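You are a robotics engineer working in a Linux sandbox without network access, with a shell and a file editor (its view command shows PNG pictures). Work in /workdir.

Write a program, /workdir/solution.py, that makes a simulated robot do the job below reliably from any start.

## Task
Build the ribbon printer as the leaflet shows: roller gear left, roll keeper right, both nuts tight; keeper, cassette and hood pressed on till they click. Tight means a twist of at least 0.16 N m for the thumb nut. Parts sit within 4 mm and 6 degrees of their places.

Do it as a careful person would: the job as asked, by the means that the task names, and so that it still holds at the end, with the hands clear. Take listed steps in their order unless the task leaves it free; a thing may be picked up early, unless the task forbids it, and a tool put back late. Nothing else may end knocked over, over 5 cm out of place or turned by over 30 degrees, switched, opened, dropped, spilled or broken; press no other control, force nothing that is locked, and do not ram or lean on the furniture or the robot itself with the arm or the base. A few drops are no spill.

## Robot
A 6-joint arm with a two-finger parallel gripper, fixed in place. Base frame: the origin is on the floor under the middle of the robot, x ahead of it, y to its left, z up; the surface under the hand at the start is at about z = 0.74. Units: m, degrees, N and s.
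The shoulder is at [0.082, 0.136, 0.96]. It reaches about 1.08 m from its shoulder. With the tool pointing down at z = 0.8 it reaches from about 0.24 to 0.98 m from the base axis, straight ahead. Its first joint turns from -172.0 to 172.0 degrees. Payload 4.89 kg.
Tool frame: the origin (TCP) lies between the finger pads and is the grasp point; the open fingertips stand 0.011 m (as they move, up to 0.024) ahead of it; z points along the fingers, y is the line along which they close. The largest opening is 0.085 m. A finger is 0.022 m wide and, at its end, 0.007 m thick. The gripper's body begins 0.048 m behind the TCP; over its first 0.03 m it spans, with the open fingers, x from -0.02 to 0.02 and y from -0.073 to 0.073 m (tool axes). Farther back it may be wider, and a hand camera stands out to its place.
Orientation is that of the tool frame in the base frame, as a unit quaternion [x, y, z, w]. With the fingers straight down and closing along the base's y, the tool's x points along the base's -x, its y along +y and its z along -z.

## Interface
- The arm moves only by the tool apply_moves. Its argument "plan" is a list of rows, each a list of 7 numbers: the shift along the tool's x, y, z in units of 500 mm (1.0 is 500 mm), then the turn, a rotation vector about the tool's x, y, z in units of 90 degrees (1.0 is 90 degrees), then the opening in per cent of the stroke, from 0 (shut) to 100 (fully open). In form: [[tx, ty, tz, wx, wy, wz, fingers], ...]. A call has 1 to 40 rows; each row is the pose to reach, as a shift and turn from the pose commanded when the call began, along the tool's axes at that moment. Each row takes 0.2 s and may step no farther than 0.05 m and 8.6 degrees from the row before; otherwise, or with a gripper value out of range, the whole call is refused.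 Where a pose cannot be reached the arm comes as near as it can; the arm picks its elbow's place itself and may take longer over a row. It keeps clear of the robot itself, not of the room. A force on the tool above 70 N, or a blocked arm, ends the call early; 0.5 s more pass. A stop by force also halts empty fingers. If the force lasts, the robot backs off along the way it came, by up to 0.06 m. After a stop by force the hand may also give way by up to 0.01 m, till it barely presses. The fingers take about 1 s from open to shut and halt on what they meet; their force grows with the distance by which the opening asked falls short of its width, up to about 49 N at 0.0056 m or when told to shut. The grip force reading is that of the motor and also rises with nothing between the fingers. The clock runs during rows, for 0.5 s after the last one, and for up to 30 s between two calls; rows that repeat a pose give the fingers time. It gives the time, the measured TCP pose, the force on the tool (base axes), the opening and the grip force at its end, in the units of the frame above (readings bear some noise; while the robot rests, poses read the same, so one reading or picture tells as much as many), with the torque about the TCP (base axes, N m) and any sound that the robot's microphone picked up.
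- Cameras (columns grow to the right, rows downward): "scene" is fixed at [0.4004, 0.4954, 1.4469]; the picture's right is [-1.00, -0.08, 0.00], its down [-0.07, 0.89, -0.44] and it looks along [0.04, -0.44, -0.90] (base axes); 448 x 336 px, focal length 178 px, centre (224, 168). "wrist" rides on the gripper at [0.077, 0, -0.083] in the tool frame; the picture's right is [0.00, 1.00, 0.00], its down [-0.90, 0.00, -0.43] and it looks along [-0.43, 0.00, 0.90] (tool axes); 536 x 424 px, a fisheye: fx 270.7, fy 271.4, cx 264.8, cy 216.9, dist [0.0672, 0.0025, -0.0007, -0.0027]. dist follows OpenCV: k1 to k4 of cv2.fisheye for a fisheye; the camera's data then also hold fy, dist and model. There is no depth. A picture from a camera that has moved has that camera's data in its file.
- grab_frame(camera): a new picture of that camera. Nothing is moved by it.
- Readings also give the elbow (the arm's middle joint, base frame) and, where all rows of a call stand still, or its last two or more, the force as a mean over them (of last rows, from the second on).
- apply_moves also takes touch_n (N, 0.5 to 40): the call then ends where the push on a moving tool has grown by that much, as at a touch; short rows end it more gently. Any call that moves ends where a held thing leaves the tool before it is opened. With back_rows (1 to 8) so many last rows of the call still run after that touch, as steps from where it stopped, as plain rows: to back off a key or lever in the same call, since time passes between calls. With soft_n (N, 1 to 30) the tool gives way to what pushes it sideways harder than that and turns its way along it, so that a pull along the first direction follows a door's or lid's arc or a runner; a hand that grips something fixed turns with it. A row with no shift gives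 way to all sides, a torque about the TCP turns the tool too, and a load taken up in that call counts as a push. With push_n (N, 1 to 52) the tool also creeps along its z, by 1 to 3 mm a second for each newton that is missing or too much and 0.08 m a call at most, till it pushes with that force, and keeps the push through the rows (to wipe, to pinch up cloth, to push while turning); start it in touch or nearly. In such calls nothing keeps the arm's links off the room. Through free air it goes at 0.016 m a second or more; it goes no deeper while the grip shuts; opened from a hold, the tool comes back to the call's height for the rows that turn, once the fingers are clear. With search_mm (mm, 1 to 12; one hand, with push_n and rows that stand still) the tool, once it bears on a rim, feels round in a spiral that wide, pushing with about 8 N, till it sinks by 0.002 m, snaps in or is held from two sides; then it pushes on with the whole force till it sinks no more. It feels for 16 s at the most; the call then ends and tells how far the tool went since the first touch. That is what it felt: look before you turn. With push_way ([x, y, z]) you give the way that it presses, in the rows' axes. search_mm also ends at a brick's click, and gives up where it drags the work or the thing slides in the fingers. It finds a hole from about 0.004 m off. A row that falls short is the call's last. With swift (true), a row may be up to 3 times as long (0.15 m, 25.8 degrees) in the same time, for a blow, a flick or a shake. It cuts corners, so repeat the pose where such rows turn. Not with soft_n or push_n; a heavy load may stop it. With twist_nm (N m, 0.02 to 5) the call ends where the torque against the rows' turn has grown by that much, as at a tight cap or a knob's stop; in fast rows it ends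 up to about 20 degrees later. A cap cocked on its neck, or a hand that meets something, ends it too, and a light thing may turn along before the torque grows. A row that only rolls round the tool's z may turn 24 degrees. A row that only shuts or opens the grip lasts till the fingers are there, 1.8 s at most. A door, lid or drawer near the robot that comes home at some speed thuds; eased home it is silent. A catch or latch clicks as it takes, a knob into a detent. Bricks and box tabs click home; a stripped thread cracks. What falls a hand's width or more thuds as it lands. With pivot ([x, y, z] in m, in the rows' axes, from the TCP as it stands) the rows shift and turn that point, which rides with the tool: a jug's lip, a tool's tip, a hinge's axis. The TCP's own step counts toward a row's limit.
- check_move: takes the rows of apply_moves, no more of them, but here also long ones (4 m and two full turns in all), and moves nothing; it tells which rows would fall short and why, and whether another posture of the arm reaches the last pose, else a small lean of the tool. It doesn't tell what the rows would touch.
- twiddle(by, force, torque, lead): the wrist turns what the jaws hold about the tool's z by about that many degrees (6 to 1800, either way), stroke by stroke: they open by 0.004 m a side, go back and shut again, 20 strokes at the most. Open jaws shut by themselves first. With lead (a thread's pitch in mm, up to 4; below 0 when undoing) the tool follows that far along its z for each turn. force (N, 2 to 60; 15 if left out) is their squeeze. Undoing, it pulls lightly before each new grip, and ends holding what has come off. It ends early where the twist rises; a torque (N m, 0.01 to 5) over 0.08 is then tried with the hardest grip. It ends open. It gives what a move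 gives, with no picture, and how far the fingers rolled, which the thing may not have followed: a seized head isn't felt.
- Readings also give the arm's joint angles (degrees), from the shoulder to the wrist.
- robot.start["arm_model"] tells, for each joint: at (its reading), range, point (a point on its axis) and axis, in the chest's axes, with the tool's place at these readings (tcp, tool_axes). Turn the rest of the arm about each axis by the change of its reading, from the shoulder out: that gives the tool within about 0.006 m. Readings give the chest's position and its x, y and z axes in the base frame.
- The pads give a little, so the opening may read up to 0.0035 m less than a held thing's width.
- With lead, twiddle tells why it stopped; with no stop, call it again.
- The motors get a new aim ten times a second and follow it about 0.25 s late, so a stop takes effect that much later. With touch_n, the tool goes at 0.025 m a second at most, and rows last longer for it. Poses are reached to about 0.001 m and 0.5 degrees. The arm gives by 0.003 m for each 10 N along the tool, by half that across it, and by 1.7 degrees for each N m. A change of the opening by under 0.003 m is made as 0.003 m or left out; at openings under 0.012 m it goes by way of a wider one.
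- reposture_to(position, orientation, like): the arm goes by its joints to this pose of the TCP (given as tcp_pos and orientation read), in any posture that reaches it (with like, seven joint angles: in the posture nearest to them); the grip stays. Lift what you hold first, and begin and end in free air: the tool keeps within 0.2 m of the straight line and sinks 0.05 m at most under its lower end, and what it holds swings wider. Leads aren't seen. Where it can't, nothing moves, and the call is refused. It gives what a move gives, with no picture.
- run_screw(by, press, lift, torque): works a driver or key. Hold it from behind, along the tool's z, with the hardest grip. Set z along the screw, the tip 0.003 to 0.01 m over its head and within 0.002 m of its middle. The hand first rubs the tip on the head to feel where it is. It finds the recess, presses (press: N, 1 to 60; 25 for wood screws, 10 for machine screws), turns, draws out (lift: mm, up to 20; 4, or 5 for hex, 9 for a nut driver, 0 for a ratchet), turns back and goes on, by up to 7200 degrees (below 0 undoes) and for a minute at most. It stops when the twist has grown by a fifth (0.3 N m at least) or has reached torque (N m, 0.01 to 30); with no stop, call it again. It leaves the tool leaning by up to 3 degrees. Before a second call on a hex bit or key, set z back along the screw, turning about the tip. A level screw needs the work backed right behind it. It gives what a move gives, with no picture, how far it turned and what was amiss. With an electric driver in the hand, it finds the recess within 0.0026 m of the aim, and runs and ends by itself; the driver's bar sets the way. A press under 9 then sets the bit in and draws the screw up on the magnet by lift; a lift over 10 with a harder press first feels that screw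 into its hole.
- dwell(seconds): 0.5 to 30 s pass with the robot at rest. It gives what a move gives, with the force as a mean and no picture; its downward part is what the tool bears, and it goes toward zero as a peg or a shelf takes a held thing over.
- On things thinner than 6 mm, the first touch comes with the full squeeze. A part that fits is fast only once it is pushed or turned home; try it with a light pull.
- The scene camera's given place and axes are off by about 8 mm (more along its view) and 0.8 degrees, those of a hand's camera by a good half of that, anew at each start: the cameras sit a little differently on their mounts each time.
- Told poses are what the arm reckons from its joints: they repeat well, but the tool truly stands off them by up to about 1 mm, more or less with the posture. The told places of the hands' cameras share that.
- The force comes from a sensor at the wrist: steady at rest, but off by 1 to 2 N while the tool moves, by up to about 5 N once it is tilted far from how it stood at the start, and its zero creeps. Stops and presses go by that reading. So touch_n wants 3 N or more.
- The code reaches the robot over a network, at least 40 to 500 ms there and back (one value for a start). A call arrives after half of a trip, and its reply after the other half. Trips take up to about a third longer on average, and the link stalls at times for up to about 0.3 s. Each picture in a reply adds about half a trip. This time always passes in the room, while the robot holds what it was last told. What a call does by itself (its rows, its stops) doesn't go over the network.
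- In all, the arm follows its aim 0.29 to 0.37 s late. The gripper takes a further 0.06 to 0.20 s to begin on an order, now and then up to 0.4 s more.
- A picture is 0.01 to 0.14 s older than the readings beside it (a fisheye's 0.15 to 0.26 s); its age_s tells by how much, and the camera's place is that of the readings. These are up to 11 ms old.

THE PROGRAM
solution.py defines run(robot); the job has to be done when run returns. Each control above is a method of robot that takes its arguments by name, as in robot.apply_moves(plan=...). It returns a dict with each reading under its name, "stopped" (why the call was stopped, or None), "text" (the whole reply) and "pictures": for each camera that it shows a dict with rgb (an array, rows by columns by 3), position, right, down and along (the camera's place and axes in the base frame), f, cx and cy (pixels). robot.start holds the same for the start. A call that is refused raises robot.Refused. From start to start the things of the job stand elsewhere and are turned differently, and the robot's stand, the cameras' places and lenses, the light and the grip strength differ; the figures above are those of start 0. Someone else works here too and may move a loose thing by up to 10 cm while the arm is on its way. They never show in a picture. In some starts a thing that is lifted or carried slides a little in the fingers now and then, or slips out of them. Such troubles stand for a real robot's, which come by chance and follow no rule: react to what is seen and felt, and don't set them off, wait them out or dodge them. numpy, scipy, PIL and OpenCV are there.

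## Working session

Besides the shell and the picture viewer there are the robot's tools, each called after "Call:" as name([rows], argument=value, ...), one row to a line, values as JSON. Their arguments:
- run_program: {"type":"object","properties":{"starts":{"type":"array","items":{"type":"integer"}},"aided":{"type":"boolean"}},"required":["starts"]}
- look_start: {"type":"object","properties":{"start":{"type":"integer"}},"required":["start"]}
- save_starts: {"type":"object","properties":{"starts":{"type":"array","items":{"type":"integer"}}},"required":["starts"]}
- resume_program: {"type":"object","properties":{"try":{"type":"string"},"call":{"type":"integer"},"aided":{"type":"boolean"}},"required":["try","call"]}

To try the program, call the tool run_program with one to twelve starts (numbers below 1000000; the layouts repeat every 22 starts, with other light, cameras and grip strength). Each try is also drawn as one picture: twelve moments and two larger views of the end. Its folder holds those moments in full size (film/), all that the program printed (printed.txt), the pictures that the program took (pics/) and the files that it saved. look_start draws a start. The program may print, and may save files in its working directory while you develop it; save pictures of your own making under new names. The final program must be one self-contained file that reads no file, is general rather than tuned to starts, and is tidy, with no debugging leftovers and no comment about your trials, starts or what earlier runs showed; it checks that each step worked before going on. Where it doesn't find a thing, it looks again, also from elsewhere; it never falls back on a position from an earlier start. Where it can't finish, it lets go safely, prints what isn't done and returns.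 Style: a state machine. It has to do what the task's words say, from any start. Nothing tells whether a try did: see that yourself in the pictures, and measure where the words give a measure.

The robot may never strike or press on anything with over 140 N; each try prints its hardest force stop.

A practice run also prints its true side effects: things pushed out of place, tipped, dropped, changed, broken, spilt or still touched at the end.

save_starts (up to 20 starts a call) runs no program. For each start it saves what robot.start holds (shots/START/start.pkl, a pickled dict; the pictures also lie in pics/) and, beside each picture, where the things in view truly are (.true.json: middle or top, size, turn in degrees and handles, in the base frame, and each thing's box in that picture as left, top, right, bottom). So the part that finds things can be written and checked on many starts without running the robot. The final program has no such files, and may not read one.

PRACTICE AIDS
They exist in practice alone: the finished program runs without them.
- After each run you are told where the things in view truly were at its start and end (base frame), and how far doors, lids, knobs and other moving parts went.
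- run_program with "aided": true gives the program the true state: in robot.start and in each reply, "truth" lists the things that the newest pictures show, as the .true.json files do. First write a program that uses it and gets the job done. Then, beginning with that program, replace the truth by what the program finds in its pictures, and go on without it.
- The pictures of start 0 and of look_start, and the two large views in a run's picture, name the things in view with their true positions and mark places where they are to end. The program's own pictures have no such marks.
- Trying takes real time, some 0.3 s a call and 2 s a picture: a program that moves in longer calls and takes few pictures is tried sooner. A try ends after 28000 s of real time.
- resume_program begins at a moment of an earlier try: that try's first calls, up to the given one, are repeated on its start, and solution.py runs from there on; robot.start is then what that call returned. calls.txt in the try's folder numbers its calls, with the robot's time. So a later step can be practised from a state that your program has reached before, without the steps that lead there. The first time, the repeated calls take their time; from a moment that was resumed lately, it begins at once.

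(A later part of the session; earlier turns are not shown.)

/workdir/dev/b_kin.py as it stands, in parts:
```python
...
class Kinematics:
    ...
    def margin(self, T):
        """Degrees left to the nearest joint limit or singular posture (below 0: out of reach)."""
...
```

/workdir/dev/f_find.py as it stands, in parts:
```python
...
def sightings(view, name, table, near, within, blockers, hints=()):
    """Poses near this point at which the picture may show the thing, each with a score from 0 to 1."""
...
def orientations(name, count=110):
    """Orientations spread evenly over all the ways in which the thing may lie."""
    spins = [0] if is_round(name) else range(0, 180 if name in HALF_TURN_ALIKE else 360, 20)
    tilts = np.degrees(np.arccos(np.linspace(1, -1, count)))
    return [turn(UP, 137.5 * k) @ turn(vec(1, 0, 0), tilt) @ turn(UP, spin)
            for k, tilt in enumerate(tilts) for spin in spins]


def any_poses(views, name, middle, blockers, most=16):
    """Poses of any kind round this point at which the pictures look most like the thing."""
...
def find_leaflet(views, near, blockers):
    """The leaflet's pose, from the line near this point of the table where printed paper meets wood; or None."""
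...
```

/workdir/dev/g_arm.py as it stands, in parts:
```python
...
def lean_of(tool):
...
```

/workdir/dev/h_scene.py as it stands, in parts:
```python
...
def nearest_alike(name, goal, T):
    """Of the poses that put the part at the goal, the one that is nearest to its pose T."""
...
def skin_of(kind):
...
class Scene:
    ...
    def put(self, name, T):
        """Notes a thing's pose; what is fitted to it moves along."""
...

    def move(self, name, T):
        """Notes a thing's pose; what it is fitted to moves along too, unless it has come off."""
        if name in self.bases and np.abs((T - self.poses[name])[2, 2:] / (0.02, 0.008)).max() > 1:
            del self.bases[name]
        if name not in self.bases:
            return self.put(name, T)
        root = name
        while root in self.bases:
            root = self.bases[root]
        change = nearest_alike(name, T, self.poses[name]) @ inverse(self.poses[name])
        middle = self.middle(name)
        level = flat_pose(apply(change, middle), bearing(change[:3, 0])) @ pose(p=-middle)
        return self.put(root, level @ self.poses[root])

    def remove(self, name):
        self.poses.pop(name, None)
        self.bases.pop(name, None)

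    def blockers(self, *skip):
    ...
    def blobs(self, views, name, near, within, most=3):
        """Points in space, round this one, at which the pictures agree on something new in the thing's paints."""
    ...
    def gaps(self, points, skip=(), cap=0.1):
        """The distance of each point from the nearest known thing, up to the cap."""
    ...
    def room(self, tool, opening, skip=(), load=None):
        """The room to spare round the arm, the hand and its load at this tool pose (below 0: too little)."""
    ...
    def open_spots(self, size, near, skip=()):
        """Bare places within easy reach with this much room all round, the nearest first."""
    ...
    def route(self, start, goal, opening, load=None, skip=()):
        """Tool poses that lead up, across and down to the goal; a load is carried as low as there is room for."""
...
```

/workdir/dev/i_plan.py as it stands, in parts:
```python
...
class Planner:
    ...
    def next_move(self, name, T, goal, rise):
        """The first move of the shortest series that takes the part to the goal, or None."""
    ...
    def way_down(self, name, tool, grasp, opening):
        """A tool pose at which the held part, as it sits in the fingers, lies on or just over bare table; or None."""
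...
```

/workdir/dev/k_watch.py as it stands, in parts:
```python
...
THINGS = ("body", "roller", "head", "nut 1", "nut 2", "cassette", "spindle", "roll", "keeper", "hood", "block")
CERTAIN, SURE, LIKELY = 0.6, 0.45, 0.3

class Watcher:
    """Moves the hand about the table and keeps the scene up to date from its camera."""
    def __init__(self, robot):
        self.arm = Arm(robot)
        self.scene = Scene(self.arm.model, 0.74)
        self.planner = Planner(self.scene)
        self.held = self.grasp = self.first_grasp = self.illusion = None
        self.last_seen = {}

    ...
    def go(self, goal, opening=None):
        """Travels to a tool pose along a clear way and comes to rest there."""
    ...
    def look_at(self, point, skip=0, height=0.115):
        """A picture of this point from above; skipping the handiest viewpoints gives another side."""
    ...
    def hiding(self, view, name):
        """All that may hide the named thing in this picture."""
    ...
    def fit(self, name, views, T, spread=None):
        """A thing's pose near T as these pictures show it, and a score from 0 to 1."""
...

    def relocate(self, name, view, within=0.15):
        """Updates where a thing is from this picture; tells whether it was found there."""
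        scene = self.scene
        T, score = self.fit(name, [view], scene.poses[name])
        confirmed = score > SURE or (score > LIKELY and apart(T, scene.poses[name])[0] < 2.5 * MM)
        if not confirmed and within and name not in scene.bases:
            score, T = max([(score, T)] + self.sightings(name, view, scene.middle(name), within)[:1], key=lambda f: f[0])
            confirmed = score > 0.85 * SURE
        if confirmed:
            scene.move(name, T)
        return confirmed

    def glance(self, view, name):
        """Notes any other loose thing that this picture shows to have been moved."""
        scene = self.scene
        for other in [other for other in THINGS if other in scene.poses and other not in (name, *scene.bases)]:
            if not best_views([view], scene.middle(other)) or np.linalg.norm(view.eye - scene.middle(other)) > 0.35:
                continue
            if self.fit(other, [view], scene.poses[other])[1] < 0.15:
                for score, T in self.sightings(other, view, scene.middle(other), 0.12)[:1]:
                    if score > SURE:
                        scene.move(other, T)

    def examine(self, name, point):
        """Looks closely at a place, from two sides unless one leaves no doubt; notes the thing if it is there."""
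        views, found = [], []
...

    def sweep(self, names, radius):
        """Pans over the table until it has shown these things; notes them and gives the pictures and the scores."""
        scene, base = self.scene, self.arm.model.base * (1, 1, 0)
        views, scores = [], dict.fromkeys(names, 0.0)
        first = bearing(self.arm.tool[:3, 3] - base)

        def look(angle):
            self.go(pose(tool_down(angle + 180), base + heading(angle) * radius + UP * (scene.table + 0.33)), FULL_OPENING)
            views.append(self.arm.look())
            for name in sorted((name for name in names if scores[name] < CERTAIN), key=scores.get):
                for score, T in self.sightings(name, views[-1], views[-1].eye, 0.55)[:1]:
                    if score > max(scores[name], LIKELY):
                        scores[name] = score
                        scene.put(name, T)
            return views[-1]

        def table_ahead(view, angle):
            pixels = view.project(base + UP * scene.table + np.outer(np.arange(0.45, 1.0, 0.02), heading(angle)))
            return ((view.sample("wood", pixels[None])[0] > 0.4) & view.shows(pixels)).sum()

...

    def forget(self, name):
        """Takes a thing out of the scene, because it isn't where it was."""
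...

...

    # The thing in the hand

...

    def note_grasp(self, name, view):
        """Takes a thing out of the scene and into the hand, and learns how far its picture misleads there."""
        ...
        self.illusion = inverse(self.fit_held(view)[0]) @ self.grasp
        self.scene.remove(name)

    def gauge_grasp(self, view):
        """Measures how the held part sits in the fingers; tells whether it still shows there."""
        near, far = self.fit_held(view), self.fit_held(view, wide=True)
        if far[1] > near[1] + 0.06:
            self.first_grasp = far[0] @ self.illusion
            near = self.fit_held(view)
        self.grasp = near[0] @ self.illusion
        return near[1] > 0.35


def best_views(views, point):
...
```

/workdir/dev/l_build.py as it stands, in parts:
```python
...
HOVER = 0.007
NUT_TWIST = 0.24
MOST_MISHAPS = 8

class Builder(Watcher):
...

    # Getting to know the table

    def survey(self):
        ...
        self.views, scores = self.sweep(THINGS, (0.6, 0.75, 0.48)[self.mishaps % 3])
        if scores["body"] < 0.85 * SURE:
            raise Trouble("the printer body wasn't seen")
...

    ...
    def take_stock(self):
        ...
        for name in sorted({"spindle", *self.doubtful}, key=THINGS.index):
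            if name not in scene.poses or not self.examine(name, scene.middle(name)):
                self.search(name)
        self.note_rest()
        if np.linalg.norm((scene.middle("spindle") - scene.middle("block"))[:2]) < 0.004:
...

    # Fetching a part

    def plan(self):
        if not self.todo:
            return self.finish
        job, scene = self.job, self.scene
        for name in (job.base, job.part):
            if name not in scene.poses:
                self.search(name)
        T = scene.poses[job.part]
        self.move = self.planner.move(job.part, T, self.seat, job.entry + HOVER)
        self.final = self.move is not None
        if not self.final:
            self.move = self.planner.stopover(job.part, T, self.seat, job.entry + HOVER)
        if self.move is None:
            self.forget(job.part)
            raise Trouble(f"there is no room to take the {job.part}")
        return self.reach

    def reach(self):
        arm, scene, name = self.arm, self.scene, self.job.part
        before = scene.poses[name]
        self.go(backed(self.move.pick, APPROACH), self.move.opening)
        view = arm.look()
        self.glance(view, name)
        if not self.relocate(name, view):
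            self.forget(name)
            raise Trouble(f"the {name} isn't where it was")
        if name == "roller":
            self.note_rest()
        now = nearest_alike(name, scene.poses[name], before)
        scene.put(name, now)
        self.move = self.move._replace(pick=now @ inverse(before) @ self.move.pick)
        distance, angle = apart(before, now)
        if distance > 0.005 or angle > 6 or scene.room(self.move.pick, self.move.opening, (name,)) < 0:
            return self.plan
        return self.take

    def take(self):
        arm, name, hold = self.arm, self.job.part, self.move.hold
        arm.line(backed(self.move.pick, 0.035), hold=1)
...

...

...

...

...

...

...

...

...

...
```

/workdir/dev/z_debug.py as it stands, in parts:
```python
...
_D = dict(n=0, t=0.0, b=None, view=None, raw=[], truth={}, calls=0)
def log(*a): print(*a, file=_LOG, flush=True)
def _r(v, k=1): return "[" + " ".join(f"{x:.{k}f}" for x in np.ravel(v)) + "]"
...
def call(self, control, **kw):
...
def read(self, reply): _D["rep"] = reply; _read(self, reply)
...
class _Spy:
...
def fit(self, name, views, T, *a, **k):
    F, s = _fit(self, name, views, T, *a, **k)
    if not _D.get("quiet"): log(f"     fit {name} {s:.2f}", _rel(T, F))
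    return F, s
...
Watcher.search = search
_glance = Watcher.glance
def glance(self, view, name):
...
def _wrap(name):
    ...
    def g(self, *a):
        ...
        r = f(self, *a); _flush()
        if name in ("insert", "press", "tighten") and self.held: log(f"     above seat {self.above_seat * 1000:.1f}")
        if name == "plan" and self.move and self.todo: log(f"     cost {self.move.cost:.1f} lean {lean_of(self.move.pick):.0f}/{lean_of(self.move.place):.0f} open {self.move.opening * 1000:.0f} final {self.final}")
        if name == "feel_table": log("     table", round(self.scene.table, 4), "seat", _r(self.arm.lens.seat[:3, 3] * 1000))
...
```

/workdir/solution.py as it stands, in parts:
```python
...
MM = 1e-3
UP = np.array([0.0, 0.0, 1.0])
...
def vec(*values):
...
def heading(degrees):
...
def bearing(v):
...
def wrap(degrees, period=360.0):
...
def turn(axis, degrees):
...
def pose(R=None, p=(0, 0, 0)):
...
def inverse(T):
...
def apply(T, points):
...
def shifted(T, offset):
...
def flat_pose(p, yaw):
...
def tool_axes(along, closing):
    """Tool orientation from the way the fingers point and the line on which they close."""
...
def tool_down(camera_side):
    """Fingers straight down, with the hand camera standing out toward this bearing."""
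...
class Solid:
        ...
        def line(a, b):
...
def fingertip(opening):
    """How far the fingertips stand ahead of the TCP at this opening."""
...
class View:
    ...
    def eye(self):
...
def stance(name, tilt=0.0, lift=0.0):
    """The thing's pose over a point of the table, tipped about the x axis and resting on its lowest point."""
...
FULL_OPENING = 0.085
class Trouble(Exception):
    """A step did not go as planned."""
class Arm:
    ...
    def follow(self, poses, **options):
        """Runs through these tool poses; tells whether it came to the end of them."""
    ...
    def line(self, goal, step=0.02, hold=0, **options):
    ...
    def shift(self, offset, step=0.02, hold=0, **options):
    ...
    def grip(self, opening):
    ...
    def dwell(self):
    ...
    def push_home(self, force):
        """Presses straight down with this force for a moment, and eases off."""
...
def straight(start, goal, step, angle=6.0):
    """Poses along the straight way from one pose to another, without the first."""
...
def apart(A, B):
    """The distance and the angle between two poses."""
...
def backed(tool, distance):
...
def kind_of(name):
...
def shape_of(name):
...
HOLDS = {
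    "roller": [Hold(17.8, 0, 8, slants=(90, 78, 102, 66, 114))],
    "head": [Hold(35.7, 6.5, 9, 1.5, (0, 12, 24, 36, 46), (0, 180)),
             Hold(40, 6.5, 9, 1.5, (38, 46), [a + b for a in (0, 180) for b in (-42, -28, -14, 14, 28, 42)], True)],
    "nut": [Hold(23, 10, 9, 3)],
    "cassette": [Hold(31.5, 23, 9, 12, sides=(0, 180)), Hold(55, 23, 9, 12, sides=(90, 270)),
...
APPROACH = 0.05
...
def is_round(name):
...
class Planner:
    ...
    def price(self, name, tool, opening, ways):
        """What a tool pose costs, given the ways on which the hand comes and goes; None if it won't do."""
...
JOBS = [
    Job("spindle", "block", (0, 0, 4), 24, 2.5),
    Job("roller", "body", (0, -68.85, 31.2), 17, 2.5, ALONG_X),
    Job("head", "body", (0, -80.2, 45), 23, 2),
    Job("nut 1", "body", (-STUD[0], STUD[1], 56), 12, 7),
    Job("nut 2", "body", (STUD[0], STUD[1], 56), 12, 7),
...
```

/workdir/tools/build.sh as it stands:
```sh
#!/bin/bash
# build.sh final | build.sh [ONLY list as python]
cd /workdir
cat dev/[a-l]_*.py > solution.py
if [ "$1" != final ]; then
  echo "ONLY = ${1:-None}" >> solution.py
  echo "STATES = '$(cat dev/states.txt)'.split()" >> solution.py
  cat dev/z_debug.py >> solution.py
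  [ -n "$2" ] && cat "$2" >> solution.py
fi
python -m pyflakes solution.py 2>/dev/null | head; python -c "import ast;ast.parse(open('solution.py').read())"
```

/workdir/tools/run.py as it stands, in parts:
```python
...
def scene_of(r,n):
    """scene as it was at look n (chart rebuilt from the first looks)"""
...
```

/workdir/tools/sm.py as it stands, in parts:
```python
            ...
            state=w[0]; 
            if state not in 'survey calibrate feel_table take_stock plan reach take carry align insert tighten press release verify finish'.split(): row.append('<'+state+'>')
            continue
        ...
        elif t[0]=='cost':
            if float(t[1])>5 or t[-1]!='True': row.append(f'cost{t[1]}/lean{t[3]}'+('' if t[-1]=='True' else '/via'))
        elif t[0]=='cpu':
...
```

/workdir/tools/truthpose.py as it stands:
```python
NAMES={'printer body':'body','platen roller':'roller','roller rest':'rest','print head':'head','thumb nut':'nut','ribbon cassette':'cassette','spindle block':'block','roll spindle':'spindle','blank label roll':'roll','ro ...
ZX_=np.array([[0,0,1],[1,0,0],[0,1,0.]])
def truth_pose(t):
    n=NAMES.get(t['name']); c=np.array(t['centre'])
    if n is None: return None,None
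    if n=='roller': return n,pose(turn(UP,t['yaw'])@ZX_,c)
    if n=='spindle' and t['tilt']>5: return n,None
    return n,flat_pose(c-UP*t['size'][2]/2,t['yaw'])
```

```bash
cd /workdir; python - <<'E'
def sub(f,a,b):
    s=open(f).read(); assert s.count(a)==1,(f,a,s.count(a)); open(f,'w').write(s.replace(a,b))
def between(f,a,b,new):
    s=open(f).read(); i=s.index(a); j=s.index(b,i); open(f,'w').write(s[:i]+new+s[j:])
between('dev/h_scene.py','    def move(self, name, T)','    def remove(','''    def move(self, name, T):
        """Notes a thing's pose; what it is fitted to slides along, unless the thing has come off."""
        if name in self.bases:
            change = nearest_alike(name, T, self.poses[name]) @ inverse(self.poses[name])
            before, after = self.middle(name), apply(change, self.middle(name))
            if change[2, 2] > 0.99 and abs(after[2] - before[2]) < 0.008:
                slide = flat_pose((*after[:2], before[2]), bearing(change[:3, 0])) @ pose(p=-before)
                name, T = self.bases[name], slide @ self.poses[self.bases[name]]
                self.move(name, T)
                return
            del self.bases[name]
        self.put(name, T)

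''')
sub('dev/h_scene.py','''                name, T = self.bases[name], slide @ self.poses[self.bases[name]]
                self.move(name, T)
''','''                self.move(self.bases[name], slide @ self.poses[self.bases[name]])
''')
sub('dev/f_find.py','np.linspace(1, -1, count)','np.linspace(1, 0 if name == "roll" else -1, count)')

f='dev/k_watch.py'
sub(f,'CERTAIN, SURE, LIKELY = 0.6, 0.45, 0.3','CERTAIN, SURE, FAIR, LIKELY, FAINT = 0.6, 0.45, 0.38, 0.3, 0.2')
sub(f,'self.last_seen = {}','self.lost = {}')
between(f,'    def relocate(','    def glance(','''    def relocate(self, name, view, within=0.15):
        """Updates where a thing is from this picture; tells whether it was found there."""
        scene = self.scene
        T, score = self.fit(name, [view], scene.poses[name])
        found = score > SURE or (score > FAINT and apart(T, scene.poses[name])[0] < 2.5 * MM)
        if score < CERTAIN and within and name not in scene.bases:
            for rival, there in self.sightings(name, view, scene.middle(name), within)[:1]:
                if rival > max(FAIR, score + 0.1 * found):
                    T, found = there, True
        if found:
            scene.move(name, T)
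        return found

''')
between(f,'    def examine(','    def sweep(','''    def tumbled_fits(self, name, views, point):
        """Poses of any kind near this point, each with its score: for a part that may have fallen."""
        scene, fits = self.scene, []
        for middle in scene.blobs(views, name, point, 0.06, 1):
            for guess in any_poses(views, kind_of(name), middle, self.hiding(views[-1], name)):
                T, score = self.fit(name, views, guess, (4, 4, 4, 10, 10, 10))
                skin = apply(T, skin_of(kind_of(name)))
                sunk = -np.percentile(np.minimum(scene.gaps(skin, (name,)), skin[:, 2] - scene.table), 5)
                fits.append((T, score - 0.04 - max(0.0, sunk - 2 * MM) / 0.02))
        return fits

    def examine(self, name, point):
        """Looks closely at a place, from several sides unless one leaves no doubt; notes the thing if it is there."""
        may_tumble = name in self.lost and kind_of(name) in RESTS
        views, found = [], []
        for skip in (0, 3, 4)[:2 + may_tumble]:
            views.append(self.look_at(point, skip))
            found += self.sightings(name, views[-1], point, 0.07)[:2]
            if name != "spindle" and not may_tumble and found and found[0][0] > CERTAIN:
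                break
        guesses = [T for _, T in found] + ([self.scene.poses[name]] if name in self.scene.poses else [])
        T, score = max((self.fit(name, views, T) for T in guesses), key=lambda f: f[1], default=(None, 0))
        if may_tumble:
            rival, better = max(self.tumbled_fits(name, views, point), key=lambda f: f[1], default=(None, 0))
            if better > score:
                distance, angle = (1, 0) if T is None else apart(nearest_alike(name, rival, T), T)
                T, score = T if distance < 3 * MM and angle < 6 else rival, better
        if score < LIKELY + (FAIR - LIKELY) * (not may_tumble):
            return False
        self.scene.move(name, T)
        self.lost.pop(name, None)
        return True

''')
between(f,'    def sweep(','        def table_ahead','''    def sweep(self, names, radius):
        """Pans over the table until it has shown these things; gives the pictures and each thing's best sighting."""
        scene, base = self.scene, self.arm.model.base * (1, 1, 0)
        views, scores = [], dict.fromkeys(names, 0.0)
        first = bearing(self.arm.tool[:3, 3] - base)

        def look(angle):
            tool = pose(tool_down(angle + 180), base + heading(angle) * radius + UP * (scene.table + 0.33))
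            self.go(tool, FULL_OPENING if self.held is None else None)
            views.append(self.arm.look())
            for name in sorted((name for name in names if scores[name] < CERTAIN), key=scores.get):
                for score, T in self.sightings(name, views[-1], views[-1].eye, 0.55)[:1]:
                    if score > max(scores[name], LIKELY):
                        scores[name] = score
                        scene.move(name, T)
            return views[-1]

''')
sub(f,"gives the pictures and each thing's best sighting.","notes them and gives the pictures and the scores.")
between(f,'    def forget(','    # The thing in the hand','''    def lose(self, name):
        """Notes that a thing has to be looked for, round the place where it was, before it is used again."""
        self.lost[name] = self.scene.middle(name) if name in self.scene.poses else None

    def search(self, name):
        """Finds a lost thing: first round its last place, then all over the table."""
        scene, place = self.scene, self.lost[name]
        if place is not None:
            place = vec(*place[:2], scene.table)
            views = [self.look_at(place, skip, 0.22) for skip in (0, 3)]
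            if any(self.examine(name, point) for point in self.leads(name, views, place, 0.3)):
                return
        for radius in (0.6, 0.8, 0.45):
            views = self.sweep([name], radius)[0]
            if any(self.examine(name, point) for point in self.leads(name, views, scene.middle("body"), 0.7)):
                return
        raise Trouble(f"the {name} wasn't found")

    def leads(self, name, views, near, within):
        """Points at which a closer look may show the thing, the likeliest first."""
        seen = sorted([(score, apply(T, shape_of(name).centre)) for view in views
                       for score, T in self.sightings(name, view, near, within)], key=lambda f: -f[0])
        points = [point for score, point in seen if score > FAIR]
        points += self.scene.blobs(views, name, near, within) if kind_of(name) in RESTS else []
        points += [self.scene.middle(name)] if name in self.scene.poses else []
        points += [point for score, point in seen if score > FAINT]
        chosen = []
        for point in points:
            if all(np.linalg.norm((point - other)[:2]) > 0.04 for other in chosen):
                chosen.append(point)
        return chosen[:4]

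''')
sub(f,'''        self.scene.remove(name)

    def gauge''','''        self.scene.remove(name)

    def note_squaring(self, name, view):
        """Notes how far the closing fingers have turned a part that they took askew."""
        T, closing = self.scene.poses[name], bearing(view.tool[:3, 1])
        middle = self.scene.middle(name)
        between = middle + view.tool[:3, 1] * (view.tool[:3, 1] @ (view.tool[:3, 3] - middle))
        askew = wrap(closing - bearing(T[:3, 1]), 180)
        guesses = [flat_pose(between, askew * share) @ shifted(T, -middle) for share in np.linspace(0, 1, 7)]
        self.scene.put(name, max((self.fit(name, [view], guess) for guess in guesses), key=lambda f: f[1])[0])

    def gauge''')

f='dev/l_build.py'
s=open(f).read()
s=s[:s.index('HOVER = ')]+'''CLEARANCE, HOVER = 0.018, 0.007
NUT_TWIST = 0.24
MOST_MISHAPS = 9


class Builder(Watcher):
    """Each state is a method that does its step, checks it and returns the next state."""

    def __init__(self, robot):
        super().__init__(robot)
        self.todo = list(JOBS)
        self.views, self.doubtful = [], []
        self.move, self.final, self.width = None, False, 0.0
        self.stage, self.mishaps, self.jams, self.guide_stands = self.survey, 0, 0, False

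    def run(self):
        state = self.survey
        while state is not None:
            try:
                state = state()
            except Trouble as trouble:
                print(f"Mishap: {trouble}.")
                self.mishaps += 1
                state = self.recover if self.mishaps <= MOST_MISHAPS and self.todo else self.give_up

    @property
    def job(self):
        return self.todo[0]

    @property
    def seat(self):
        return self.scene.poses[self.job.base] @ self.job.seat

    @property
    def above_seat(self):
        return (self.arm.tool @ self.grasp)[2, 3] - self.seat[2, 3]

    def tool_for(self, goal, like):
        """The tool pose, near the one given, that puts the held part at the goal."""
        return nearest_alike(self.held, goal, like @ self.grasp) @ inverse(self.grasp)

    def upright_over(self, tool, opening):
        """Brings the hand, fingers straight down, to just over this pose; a round part may be met from any side."""
        name = self.job.part
        options = [tool @ pose(turn(UP, spin)) for spin in range(0, 360, 15 if is_round(name) else 180)]
        for option in sorted(options, key=lambda T: apart(T, self.arm.tool)[1]):
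            if self.planner.price(name, option, opening, [0.03 * UP]) is not None:
                self.go(shifted(option, 0.03 * UP), opening)
                return option
        raise Trouble(f"there is no room for the hand over the {name}")

    def note_leaflet(self):
        leaflet = find_leaflet(self.views, self.scene.poses["body"][:3, 3], self.scene.blockers())
        if leaflet is not None:
            self.scene.put("leaflet", leaflet)

    def note_rest(self):
        roller = self.scene.poses["roller"]
        if 0.015 < roller[2, 3] - self.scene.table < 0.024 and abs(roller[2, 2]) < 0.02:
            self.scene.put("rest", flat_pose(vec(*roller[:2, 3], self.scene.table), bearing(roller[:3, 2])))

    def let_go(self, way=0.035):
        arm = self.arm
        self.scene.put(self.held, arm.tool @ self.grasp)
        self.held = None
        arm.grip(self.move.opening if self.move.hold.use == "fetch" else self.move.hold.width + 0.008)
        if way:
            arm.line(backed(arm.tool, way), 0.012, hold=2)

'''+s[s.index('    # Getting to know the table'):s.index('    # Fetching a part')]
s=s.replace('scores["body"] < 0.85 * SURE','scores["body"] < FAIR')
s=s.replace('''not self.examine(name, scene.middle(name)):
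                self.search(name)''','''not self.examine(name, scene.middle(name)):
                self.lose(name)
                self.search(name)''')
s+='''    # Fetching a part

    def plan(self):
        if not self.todo:
            return self.finish
        job, scene = self.job, self.scene
        was_lost = job.part in self.lost
        for name in (job.base, job.part):
            if name in self.lost:
                self.search(name)
        T = scene.poses[job.part]
        seat = nearest_alike(job.part, self.seat, T)
        offset = (T - seat)[:3, 3]
        if was_lost and np.linalg.norm(offset[:2]) < 2.5 * MM and offset[2] < job.slack and apart(T, seat)[1] < 5:
            return self.meet_nut if kind_of(job.part) == "nut" else self.tick_off if job.push_fit is None else self.press_on
        self.move = self.planner.next_move(job.part, T, self.seat, job.entry + CLEARANCE)
        if self.move is None:
            self.lose(job.part)
            raise Trouble(f"there is no room to take the {job.part}")
        self.final = apart(self.move.goal, self.seat)[0] < 1 * MM
        return self.reach

    def reach(self):
        arm, scene, name = self.arm, self.scene, self.job.part
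        before = scene.poses[name]
        self.go(backed(self.move.pick, APPROACH), self.move.opening)
        view = arm.look()
        self.glance(view, name)
        if not self.relocate(name, view):
            self.lose(name)
            raise Trouble(f"the {name} isn't where it was")
        if name == "roller":
            self.note_rest()
        now = nearest_alike(name, scene.poses[name], before)
        scene.put(name, now)
        self.move = self.move._replace(pick=now @ inverse(before) @ self.move.pick)
        distance, angle = apart(before, now)
        if distance > 0.005 or angle > 6 or scene.room(self.move.pick, self.move.opening, (name,)) < 0:
            return self.plan
        return self.take

    def take(self):
        arm, name, hold = self.arm, self.job.part, self.move.hold
        askew = hold.use == "fetch"
        arm.line(backed(self.move.pick, 0.035), hold=1)
        met = not arm.line(self.move.pick, 0.005, hold=2, touch_n=6)
        if not met:
            arm.grip(hold.width - (0.018 if askew else 0.008))
        if met or not (arm.opening > hold.width - 0.014 if askew else -0.005 < arm.opening - hold.width < 0.003):
            self.lose(name)
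            raise Trouble(f"the fingers didn't close squarely on the {name}")
        view = arm.look()
        if askew:
            self.note_squaring(name, view)
        else:
            self.relocate(name, view, 0)
        self.note_grasp(name, view)
        self.width, self.jams, self.guide_stands = arm.opening, 0, False
        if not arm.shift(UP * (0.034 if name == "reel" else 0.015), 0.008, hold=2):
            raise Trouble(f"the {name} didn't come up")
        self.gauge_grasp(arm.look())
        return self.carry

    def carry(self):
        goal, rise = (self.seat, self.job.entry + CLEARANCE) if self.final else (self.move.goal, CLEARANCE)
        self.go(self.tool_for(shifted(goal, rise * UP), self.move.place))
        return self.align if self.final else self.set_down

    def set_down(self):
        arm, name, goal = self.arm, self.held, self.move.goal
        self.gauge_grasp(arm.look())
        tool = self.tool_for(goal, arm.tool)
        arm.line(shifted(tool, HOVER * UP))
        arm.line(shifted(tool, -0.02 * UP), 0.003, touch_n=4)
        self.let_go()
        T = self.scene.poses[name]
        if T[2, 2] < 0.99 or abs(T[2, 3] - self.scene.table) > 3 * MM:
            self.lose(name)
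        return self.plan

    def put_aside(self):
        """Chooses a bare spot at which the held part can be put down as it sits in the fingers now."""
        tool = self.planner.way_down(self.held, self.arm.tool, self.grasp, self.arm.opening + 0.008)
        if tool is None:
            raise Trouble(f"there is no place to put the {self.held} down")
        self.move, self.final = self.move._replace(place=tool, goal=tool @ self.grasp), False
        return self.carry

    # Fitting it

    def align(self):
        arm, job = self.arm, self.job
        for _ in range(4):
            view = arm.look()
            if not self.gauge_grasp(view):
                raise Trouble(f"the {job.part} doesn't show well in the fingers")
            if not self.relocate(job.guide, view) and not self.guide_stands:
                return self.find_guide
            if self.scene.room(self.tool_for(self.seat, arm.tool), arm.opening + 0.004) < -0.5 * MM:
                return self.put_aside
            goal = self.tool_for(shifted(self.seat, (job.entry + HOVER) * UP), arm.tool)
            aside, (distance, angle) = np.linalg.norm((goal - arm.tool)[:2, 3]), apart(goal, arm.tool)
            if aside < 0.6 * MM and distance < 2 * MM and angle < 0.5:
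                break
            if aside > 0.008:
                return self.carry
            arm.line(goal, 0.01, hold=3)
        return self.insert

    def find_guide(self):
        """Looks from above for what the part goes on, when that doesn't show past the part in the fingers."""
        guide, before = self.job.guide, self.seat
        if not self.relocate(guide, self.look_at(self.seat[:3, 3], 0, 0.16)):
            self.lose(guide)
            self.search(guide)
        self.guide_stands = apart(before, self.seat)[0] < 3 * MM
        return self.carry

    def insert(self):
        arm, job = self.arm, self.job
        arm.heard.clear()
        above, below = (self.tool_for(shifted(self.seat, rise * UP), arm.tool) for rise in (job.entry + HOVER, -2 * MM))
        arm.follow([above] + straight(above, below, 0.003), touch_n=5)
        for _ in range(2):
            if self.above_seat > job.slack and arm.opening > self.width - 0.003:
                arm.follow([arm.tool] * 4, push_n=10, search_mm=3, push_way=arm.downward)
                arm.shift(-(self.above_seat + 2 * MM) * UP, 0.003, touch_n=5)
        if self.above_seat > job.slack or arm.opening < self.width - 0.003:
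            self.jams += 1
            raise Trouble(f"the {job.part} didn't go in")
        if job.push_fit is not None:
            return self.press
        return self.regrip_nut if kind_of(job.part) == "nut" else self.release

    def regrip_nut(self):
        """Lets the nut go on its stud and stands the hand upright over it."""
        arm, on_stud = self.arm, shifted(self.seat, self.above_seat * UP)
        self.let_go(0)
        self.scene.put(self.job.part, on_stud)
        arm.line(pose(tool_axes(-UP, arm.tool[:3, 1]), (on_stud @ NUT_GRIP)[:3, 3]), 0.005, hold=2)
        return self.tighten

    def meet_nut(self):
        """Brings the fingers round a nut that sits on its stud already."""
        on_stud = shifted(self.seat, (self.scene.poses[self.job.part] - self.seat)[2, 3] * UP)
        if not self.arm.line(self.upright_over(on_stud @ NUT_GRIP, 0.033), 0.005, hold=2, touch_n=6):
            raise Trouble(f"the fingers met something over {self.job.part}")
        return self.tighten

    def tighten(self):
        arm = self.arm
        for _ in range(6):
            arm.call("twiddle", by=1080, force=15, torque=NUT_TWIST, lead=1.0)
            if "rose to the torque" not in (arm.stopped or ""):
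                continue
            if (arm.tool - self.seat @ NUT_GRIP)[2, 3] < 3 * MM:
                arm.line(backed(arm.tool, 0.035), 0.012, hold=2)
                return self.verify
            arm.call("twiddle", by=-360, force=30, lead=-1.0)
        self.lose(self.job.part)
        raise Trouble(f"{self.job.part} didn't come tight")

    def press(self):
        self.arm.push_home(48)
        if not self.arm.clicked and self.above_seat > 3 * MM:
            self.jams += 1
            raise Trouble(f"the {self.job.part} didn't go home")
        return self.release

    def release(self):
        self.let_go()
        return self.verify if self.job.push_fit is None or self.arm.clicked else self.press_on

    def press_on(self):
        """Presses a push fit with the fingertips, when the grip alone didn't bring it home."""
        arm, (opening, height) = self.arm, self.job.push_fit
        tool = self.upright_over(self.seat @ pose(tool_down(180), UP * (height + fingertip(opening))), opening)
        arm.line(shifted(tool, -0.003 * UP), 0.003, touch_n=6)
        arm.push_home(52)
        arm.shift(0.035 * UP, hold=2)
        if not arm.clicked:
            raise Trouble(f"the {self.job.part} didn't click")
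        return self.verify

    def verify(self):
        """Sees that the part is in its seat. A click or the nut's twist outweighs a poor picture."""
        job, scene = self.job, self.scene
        for skip in (None, 0, 3):
            view = self.arm.look() if skip is None else self.look_at(self.seat[:3, 3], skip)
            self.relocate(job.base, view, 0)
            seat = nearest_alike(job.part, self.seat, scene.poses[job.part])
            T, score = self.fit(job.part, [view], seat, (1.5, 1.5, 1.5, 1, 1, 1))
            if score > 0.8 * LIKELY and apart(T, seat)[0] < 3.5 * MM:
                scene.put(job.part, T)
                return self.tick_off
        if job.push_fit is not None or kind_of(job.part) == "nut":
            return self.tick_off
        self.lose(job.part)
        raise Trouble(f"the {job.part} isn't in its seat")

    def tick_off(self):
        job, scene = self.job, self.scene
        seat = nearest_alike(job.part, self.seat, scene.poses[job.part])
        play = (scene.poses[job.part] - seat)[:3, 3] * (1, 1, 0) * (job.base != "body")
        scene.put(job.part, shifted(seat, play))
        scene.bases[job.part] = job.base
        if job.part == "keeper":
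            scene.put("reel", scene.poses["spindle"])
            for name in ("spindle", "roll", "keeper"):
                scene.remove(name)
            scene.bases["reel"] = "block"
        self.todo.pop(0)
        self.mishaps = 0
        return self.plan

    # Mishaps and the end

    def recover(self):
        """Frees the hand, sees whether it still holds its part, and takes the step up again."""
        arm = self.arm
        if self.held is not None:
            arm.dwell()
            if arm.opening < self.width - 0.004:
                self.lost[self.held] = apply(arm.tool @ self.grasp, shape_of(self.held).centre)
                self.held = None
        if self.held is None:
            if self.move is not None and arm.opening < self.move.opening - 0.004:
                arm.grip(min(self.move.opening, arm.opening + 0.01))
            if arm.tool[2, 3] < self.scene.table + 0.16:
                arm.line(backed(arm.tool, 0.04), 0.012, hold=2)
            return self.stage
        rise = self.job.entry + HOVER - self.above_seat
        if np.linalg.norm((arm.tool @ self.grasp - self.seat)[:2, 3]) < 0.02 and rise > 0:
            arm.shift(rise * UP, 0.006, hold=2)
        self.gauge_grasp(arm.look())
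        self.guide_stands = False
        return self.put_aside if self.jams >= 2 or self.mishaps % 3 == 0 else self.carry

    def give_up(self):
        arm = self.arm
        try:
            if self.held is not None:
                self.put_aside()
                self.carry()
                self.set_down()
        except Trouble:
            if self.held is not None:
                arm.shift(-0.3 * UP, 0.005, touch_n=5)
                self.let_go()
        arm.shift(0.05 * UP)
        print("Not done:", ", ".join(f"{job.part} on {job.base}" for job in self.todo) or "the last look")
        return None

    def finish(self):
        self.look_at(self.scene.middle("body"), height=0.16)
        print("The printer is built.")
        return None


def run(robot):
    Builder(robot).run()
'''
s=s.replace('NUT_TWIST = 0.24\n','NUT_GRIP, NUT_TWIST = HOLDS["nut"][0].tool(0, 0), 0.24\n')
open(f,'w').write(s)
open('dev/states.txt','w').write('survey calibrate feel_table take_stock plan reach take carry set_down put_aside align find_guide insert regrip_nut meet_nut tighten press press_on release verify tick_off recover give_up finish\n')
sub('tools/sm.py','align insert tighten','align insert regrip_nut tick_off tighten')

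f='dev/z_debug.py'
sub(f,'_glance = Watcher.glance','''_examine = Watcher.examine
def examine(self, name, point):
    _D["quiet"] = True; _D["best"] = []; ok = _examine(self, name, point); _D["quiet"] = False
    T = self.scene.poses.get(name); best = sorted(_D["best"], key=lambda f: -f[0])
    log(f"     NOTE ex {_D['n']} {ok}", *([f"up{_r(T[2, :3], 2)} z{(self.scene.middle(name)[2] - self.scene.table) * 1000:.0f}"] if ok else []), f"flat {max([s for s, k in best if not k], default=0):.2f} free {max([s for s, k in best if k], default=0):.2f}"); return ok
Watcher.examine = examine
_glance = Watcher.glance''')
sub(f,'''    if not _D.get("quiet"): log''','''    _D.setdefault("best", []).append((s, bool(a)))
    if not _D.get("quiet"): log''')
sub(f,'''open {self.move.opening * 1000:.0f} final''','''{self.move.hold.use} up{self.move.goal[2, 2]:.1f} open {self.move.opening * 1000:.0f} final''')
sub(f,'''if name == "plan" and self.move and self.todo:''','''if name == "plan" and r == self.reach:''')
sub(f,'''if name in ("insert", "press", "tighten") and self.held:''','''if name == "tighten": log(f"     above seat {((self.arm.tool - self.seat @ NUT_GRIP)[2, 3] - 0.035) * 1000:.1f}")
        if name in ("insert", "press") and self.held:''')
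sub('tools/sm.py',"""('' if t[-1]=='True' else '/via')""","""('' if t[-1]=='True' else '/'+t[4]+t[5])""")
E
tools/build.sh None; python -m pyflakes solution.py | head
```

```text
python3.13: No module named pyflakes
```

```bash
cd /workdir; cat >> dev/z_debug.py <<'E'
_print = print
def print(*a):
    if not str(a[0]).startswith("Mishap"): _print(*a)
E
cat > dev/t_drop.py <<'E'

# ======== practice only: drops each part once, on purpose, to try the recovery
_carry = Builder.carry; _dropped = set(); _rng = None
def carry(self):
    global _rng
    _rng = _rng or np.random.default_rng(int(self.arm.lens.focal[0] * 1000) + SEED)
    name = self.job.part; arm = self.arm
    if name in DROP and name not in _dropped and self.final:
        _dropped.add(name)
        for _ in range(200):
            if _rng.random() < OVER: spot = self.seat[:3, 3] + _rng.normal(0, 0.025, 3) * (1, 1, 0) + UP * _rng.uniform(0.03, 0.07)
            else: spot = self.scene.open_spots(0.06, self.scene.middle("body"))[_rng.integers(4)] + UP * _rng.uniform(0.07, 0.13)
            R = turn(UP, _rng.uniform(-60, 60)) @ arm.tool[:3, :3] @ turn(vec(0, 1, 0), _rng.uniform(-TILT, TILT))
            tool = pose(R, spot + UP * 0.02)
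            if lean_of(tool) < 68 and arm.model.margin(tool) > 8 and self.scene.room(tool, 0.085, load=self.load) > 0.016 and self.scene.route(arm.tool, tool, arm.opening, self.load): break
        self.go(tool); w = arm.asked; arm.grip(arm.opening + 0.012); arm.dwell(); arm.grip(w)
        raise Trouble(f"DROP up{(tool @ self.grasp)[2, 2]:.1f} z{(tool[2, 3] - 0.74) * 1000:.0f}")
    return _carry(self)
Builder.carry = carry
E
cat > /tmp/cfg.py <<'E'
DROP=["spindle","roller","head","nut 1","nut 2","cassette","roll","keeper","reel","hood"]; OVER=0; TILT=70; SEED=0
E
cat /tmp/cfg.py dev/t_drop.py > /tmp/x.py; tools/build.sh None /tmp/x.py
```

```text
(no output)
```

Call:
run_program(starts=[136,141,149], aided=true)

```text
start 136: the program crashed; ended at 0 s after 0 calls; force stops 0; side effects: none; picture: runs/018_start136/film.png
truly, at the start (base frame, m): printer body middle [0.534, 0.627, 0.774], turned -2.0 degrees; roll spindle middle [0.245, 0.676, 0.792], turned 101.0 degrees; blank label roll middle [0.201, 0.491, 0.764], turned 138.0 degrees; platen roller middle [0.363, 0.534, 0.759], turned 35.0 degrees; print head middle [0.618, 0.376, 0.745], turned -83.0 degrees; roll keeper middle [0.211, 0.586, 0.747], turned -16.0 degrees; ribbon cassette middle [0.758, 0.514, 0.756], turned -93.0 degrees; roll hood middle [0.7, 0.665, 0.764], turned -5.0 degrees; thumb nut middle [0.677, 0.573, 0.747], turned -172.0 degrees; thumb nut middle [0.807, 0.558, 0.747], turned 23.0 degrees
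truly, at the end (base frame, m): printer body middle [0.534, 0.627, 0.774], turned -2.0 degrees; roll spindle middle [0.245, 0.676, 0.792], turned 101.0 degrees; blank label roll middle [0.201, 0.491, 0.764], turned 138.0 degrees; platen roller middle [0.363, 0.534, 0.759], turned 35.0 degrees; print head middle [0.618, 0.376, 0.745], turned -83.0 degrees; roll keeper middle [0.211, 0.586, 0.747], turned -16.0 degrees; ribbon cassette middle [0.758, 0.514, 0.756], turned -93.0 degrees; roll hood middle [0.7, 0.665, 0.764], turned -5.0 degrees; thumb nut middle [0.677, 0.573, 0.747], turned -172.0 degrees; thumb nut middle [0.807, 0.558, 0.747], turned 23.0 degrees
Traceback (most recent call last):
  File "solution.py", line 2111, in run
    try: b.run()
         ~~~~~^^
  File "solution.py", line 1634, in run
    state = state()
  File "solution.py", line 2096, in g
    log(f"{name} {job.part if job else ''}", *a)
    ~~~^^^^^^^^^^^^^^^^^^^^^^^^^^^^^^^^^^^^^^^^^
  File "solution.py", line 2011, in log
    def log(*a): print(*a, file=_LOG, flush=True)
                 ~~~~~^^^^^^^^^^^^^^^^^^^^^^^^^^^
TypeError: print() got an unexpected keyword argument 'file'

During handling of the above exception, another exception occurred:

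Traceback (most recent call last):
  File "solution.py", line 2112, in run
    except Exception: log(traceback.format_exc()); print("CRASH", traceback.format_exc()[-300:])
                      ~~~^^^^^^^^^^^^^^^^^^^^^^^^
  File "solution.py", line 2011, in log
    def log(*a): print(*a, file=_LOG, flush=True)
                 ~~~~~^^^^^^^^^^^^^^^^^^^^^^^^^^^
TypeError: print() got an unexpected keyword argument 'file'

start 141: the program crashed; ended at 0 s after 0 calls; force stops 0; side effects: none; picture: runs/018_start141/film.png
truly, at the start (base frame, m): printer body middle [0.771, -0.306, 0.774], turned -95.0 degrees; roll spindle middle [0.715, -0.186, 0.792], turned 8.0 degrees; blank label roll middle [0.837, 0.004, 0.764], turned -86.0 degrees; platen roller middle [0.627, -0.092, 0.759], turned -100.0 degrees; print head middle [0.55, -0.243, 0.745], turned -124.0 degrees; roll keeper middle [0.68, 0.046, 0.747], turned -13.0 degrees; ribbon cassette middle [0.587, -0.499, 0.756], turned 154.0 degrees; roll hood middle [0.825, -0.474, 0.764], turned -77.0 degrees; thumb nut middle [0.589, -0.339, 0.747], turned 176.0 degrees; thumb nut middle [0.429, -0.475, 0.747], turned 25.0 degrees; roller rest middle [0.627, -0.092, 0.751], turned -100.0 degrees
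truly, at the end (base frame, m): printer body middle [0.771, -0.306, 0.774], turned -95.0 degrees; roll spindle middle [0.715, -0.186, 0.792], turned 8.0 degrees; blank label roll middle [0.837, 0.004, 0.764], turned -86.0 degrees; platen roller middle [0.627, -0.092, 0.759], turned -100.0 degrees; print head middle [0.55, -0.243, 0.745], turned -124.0 degrees; roll keeper middle [0.68, 0.046, 0.747], turned -13.0 degrees; ribbon cassette middle [0.587, -0.499, 0.756], turned 154.0 degrees; roll hood middle [0.825, -0.474, 0.764], turned -77.0 degrees; thumb nut middle [0.589, -0.339, 0.747], turned 176.0 degrees; thumb nut middle [0.429, -0.475, 0.747], turned 25.0 degrees; roller rest middle [0.627, -0.092, 0.751], turned -100.0 degrees
Traceback (most recent call last):
  File "solution.py", line 2111, in run
    try: b.run()
         ~~~~~^^
  File "solution.py", line 1634, in run
    state = state()
  File "solution.py", line 2096, in g
    log(f"{name} {job.part if job else ''}", *a)
    ~~~^^^^^^^^^^^^^^^^^^^^^^^^^^^^^^^^^^^^^^^^^
  File "solution.py", line 2011, in log
    def log(*a): print(*a, file=_LOG, flush=True)
                 ~~~~~^^^^^^^^^^^^^^^^^^^^^^^^^^^
TypeError: print() got an unexpected keyword argument 'file'

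During handling of the above exception, another exception occurred:

Traceback (most recent call last):
  File "solution.py", line 2112, in run
    except Exception: log(traceback.format_exc()); print("CRASH", traceback.format_exc()[-300:])
                      ~~~^^^^^^^^^^^^^^^^^^^^^^^^
  File "solution.py", line 2011, in log
    def log(*a): print(*a, file=_LOG, flush=True)
                 ~~~~~^^^^^^^^^^^^^^^^^^^^^^^^^^^
TypeError: print() got an unexpected keyword argument 'file'

start 149: the program crashed; ended at 0 s after 0 calls; force stops 0; side effects: none; picture: runs/018_start149/film.png
truly, at the start (base frame, m): printer body middle [0.571, 0.568, 0.774], turned -1.0 degrees; roll spindle middle [0.429, 0.437, 0.792], turned -24.0 degrees; blank label roll middle [0.303, 0.74, 0.764], turned -67.0 degrees; platen roller middle [0.42, 0.516, 0.759], turned 4.0 degrees; print head middle [0.562, 0.407, 0.745], turned -20.0 degrees; roll keeper middle [0.284, 0.527, 0.747], turned 141.0 degrees; ribbon cassette middle [0.758, 0.477, 0.756], turned -50.0 degrees; roll hood middle [0.755, 0.634, 0.764], turned 7.0 degrees; thumb nut middle [0.676, 0.472, 0.747], turned -102.0 degrees; thumb nut middle [0.835, 0.356, 0.747], turned -119.0 degrees; roller rest middle [0.42, 0.516, 0.751], turned 4.0 degrees; spindle block middle [0.42, 0.61, 0.754], turned 0.0 degrees
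truly, at the end (base frame, m): printer body middle [0.571, 0.568, 0.774], turned -1.0 degrees; roll spindle middle [0.429, 0.437, 0.792], turned -24.0 degrees; blank label roll middle [0.303, 0.74, 0.764], turned -67.0 degrees; platen roller middle [0.42, 0.516, 0.759], turned 4.0 degrees; print head middle [0.562, 0.407, 0.745], turned -20.0 degrees; roll keeper middle [0.284, 0.527, 0.747], turned 141.0 degrees; ribbon cassette middle [0.758, 0.477, 0.756], turned -50.0 degrees; roll hood middle [0.755, 0.634, 0.764], turned 7.0 degrees; thumb nut middle [0.676, 0.472, 0.747], turned -102.0 degrees; thumb nut middle [0.835, 0.356, 0.747], turned -119.0 degrees; roller rest middle [0.42, 0.516, 0.751], turned 4.0 degrees; spindle block middle [0.42, 0.61, 0.754], turned 0.0 degrees
Traceback (most recent call last):
  File "solution.py", line 2111, in run
    try: b.run()
         ~~~~~^^
  File "solution.py", line 1634, in run
    state = state()
  File "solution.py", line 2096, in g
    log(f"{name} {job.part if job else ''}", *a)
    ~~~^^^^^^^^^^^^^^^^^^^^^^^^^^^^^^^^^^^^^^^^^
  File "solution.py", line 2011, in log
    def log(*a): print(*a, file=_LOG, flush=True)
                 ~~~~~^^^^^^^^^^^^^^^^^^^^^^^^^^^
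TypeError: print() got an unexpected keyword argument 'file'

During handling of the above exception, another exception occurred:

Traceback (most recent call last):
  File "solution.py", line 2112, in run
    except Exception: log(traceback.format_exc()); print("CRASH", traceback.format_exc()[-300:])
                      ~~~^^^^^^^^^^^^^^^^^^^^^^^^
  File "solution.py", line 2011, in log
    def log(*a): print(*a, file=_LOG, flush=True)
                 ~~~~~^^^^^^^^^^^^^^^^^^^^^^^^^^^
TypeError: print() got an unexpected keyword argument 'file'
```

```bash
cd /workdir; python tools/sm.py 018 | cut -c1-700
```

```text
== 018_start136
== 018_start141
== 018_start149
```

```bash
cd /workdir; sed -i 's/^def log(\*a): print(\*a, file=_LOG, flush=True)/def log(*a): _LOG.write(" ".join(map(str, a)) + "\\n"); _LOG.flush()/' dev/z_debug.py; sed -i 's/^_print = print/import builtins; _print = builtins.print/' dev/z_debug.py
cat > tools/names.py <<'E'
import ast,builtins,symtable,sys,re
src=open('/workdir/solution.py').read(); top=symtable.symtable(src,'s','exec'); G={s.get_name() for s in top.get_symbols() if s.is_assigned() or s.is_imported() or s.is_namespace()}|set(dir(builtins))
used=set()
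def walk(t):
    for s in t.get_symbols():
        if s.is_referenced() and (s.is_global() or t is top):
            used.add(s.get_name())
            if s.get_name() not in G: print('undefined',s.get_name(),'in',t.get_name())
        if t.get_type()=='function' and s.is_local() and not s.is_referenced() and not s.is_parameter() and s.get_name()!='_' and not any(s.get_name() in [x.get_name() for x in c.get_symbols()] for c in t.get_children()): print('unused local',s.get_name(),t.get_name())
    for c in t.get_children(): walk(c)
walk(top); print('unused',[g for g in G-used-set(dir(builtins)) if g!='run' and not g.startswith('_')]) if G-used-set(dir(builtins))-{'run'} else 0
tree=ast.parse(src); defs={n.name for n in ast.walk(tree) if isinstance(n,ast.FunctionDef)}|{n.attr for n in ast.walk(tree) if isinstance(n,ast.Attribute) and isinstance(n.ctx,ast.Store)}|{t.id for c in ast.walk(tree) if isinstance(c,ast.ClassDef) for a in c.body if isinstance(a,ast.Assign) for t in ast.walk(a.targets[0]) if isinstance(t,ast.Name)}
for n in ast.walk(tree):
    if isinstance(n,ast.Attribute) and isinstance(n.value,ast.Name) and n.value.id in('self','arm','scene','job','hold','view') and n.attr not in defs: print('attr?',n.value.id,n.attr,n.lineno)
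E
sed -i 's#^python -m pyflakes.*#python tools/names.py#' tools/build.sh; tools/build.sh final; cat > /tmp/t.py <<'E'
exec(open('/workdir/tools/run.py').read())
sc,pl=scene_of('017_start130',30)
spot=sc.open_spots(0.07,sc.middle('body'))[0]
for name,tilts in (('nut 1',[(180,0),(90,0),(42,0)]),('keeper',[(180,0),(149,0)]),('roll',[(90,0)]),('cassette',[(180,0),(90,0),(90,1)]),('head',[(180,0)]),('reel',[(90,0)]),('roller',[(90,0)])):
    job=[j for j in JOBS if j.part==name][0]; keep=dict(sc.poses)
    for n in ('roller','head'):
        if name in('roller',n): sc.poses.pop(n,None)
    if name in('roll','keeper') : pass
    seat=sc.poses[job.base]@job.seat
    for tilt,ax in tilts:
        T=flat_pose(spot,40)@stance(kind_of(name),tilt,about=np.eye(3)[ax]); out=[]
        for k in range(4):
            t0=time.time(); sc.poses[name]=T; m=pl.next_move(name,T,seat,job.entry+CLEARANCE)
            if m is None: out.append(f'None {time.time()-t0:.0f}s'); break
            out.append(f'{m.hold.use} lean{lean_of(m.pick):.0f}/{lean_of(m.place):.0f} up{m.goal[2,2]:.2f} c{m.cost:.1f} {time.time()-t0:.0f}s'); T=m.goal
            if apart(m.goal,seat)[0]<1e-3: break
            if name=='keeper' and T[2,2]>0.1: T=flat_pose(vec(*T[:2,3],sc.table),0)
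        print(name,tilt,ax,' | '.join(out))
    sc.poses=keep
E
python /tmp/t.py
```

```text
unused local out __init__
unused local step probes
unused local seat misses
unused local part misses
unused local radius likely_spots
unused local spins orientations
unused local T tried
unused local axes find_leaflet
unused local grip follow
unused local at swing
unused local elbow room
unused local height route
unused local spot resting_places
unused local known stopover
unused local spins way_down
unused local lift way_down
unused local twins sightings
unused local between note_squaring
unused local askew note_squaring
unused ['optimize']
nut 1 180 0 turn lean45/45 up0.00 c8.8 88s | turn lean55/35 up1.00 c9.2 3s | fit lean0/0 up1.00 c1.2 1s
nut 1 90 0 turn lean55/35 up1.00 c8.9 3s | fit lean0/0 up1.00 c1.2 1s
nut 1 42 0 fit lean30/12 up1.00 c4.0 4s
keeper 180 0 turn lean60/44 up0.24 c10.0 20s | fit lean0/0 up1.00 c0.1 0s
keeper 149 0 turn lean41/48 up0.50 c8.9 7s | fit lean0/0 up1.00 c0.1 0s
roll 90 0 fit lean54/36 up1.00 c7.9 1s
cassette 180 0 turn lean55/35 up0.00 c11.9 40s | fit lean54/36 up1.00 c8.6 1s | fit lean0/0 up1.00 c1.4 0s
cassette 90 0 fit lean54/36 up1.00 c8.9 2s | fit lean0/0 up1.00 c1.4 0s
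cassette 90 1 turn lean0/0 up0.00 c3.1 38s | fetch lean44/46 up1.00 c9.6 5s | fit lean0/0 up1.00 c1.9 0s
head 180 0 turn lean35/55 up0.00 c9.6 3s | fit lean54/36 up1.00 c8.7 0s
reel 90 0 fit lean0/0 up0.00 c0.9 2s
roller 90 0 fit lean0/0 up0.00 c1.7 1s
```

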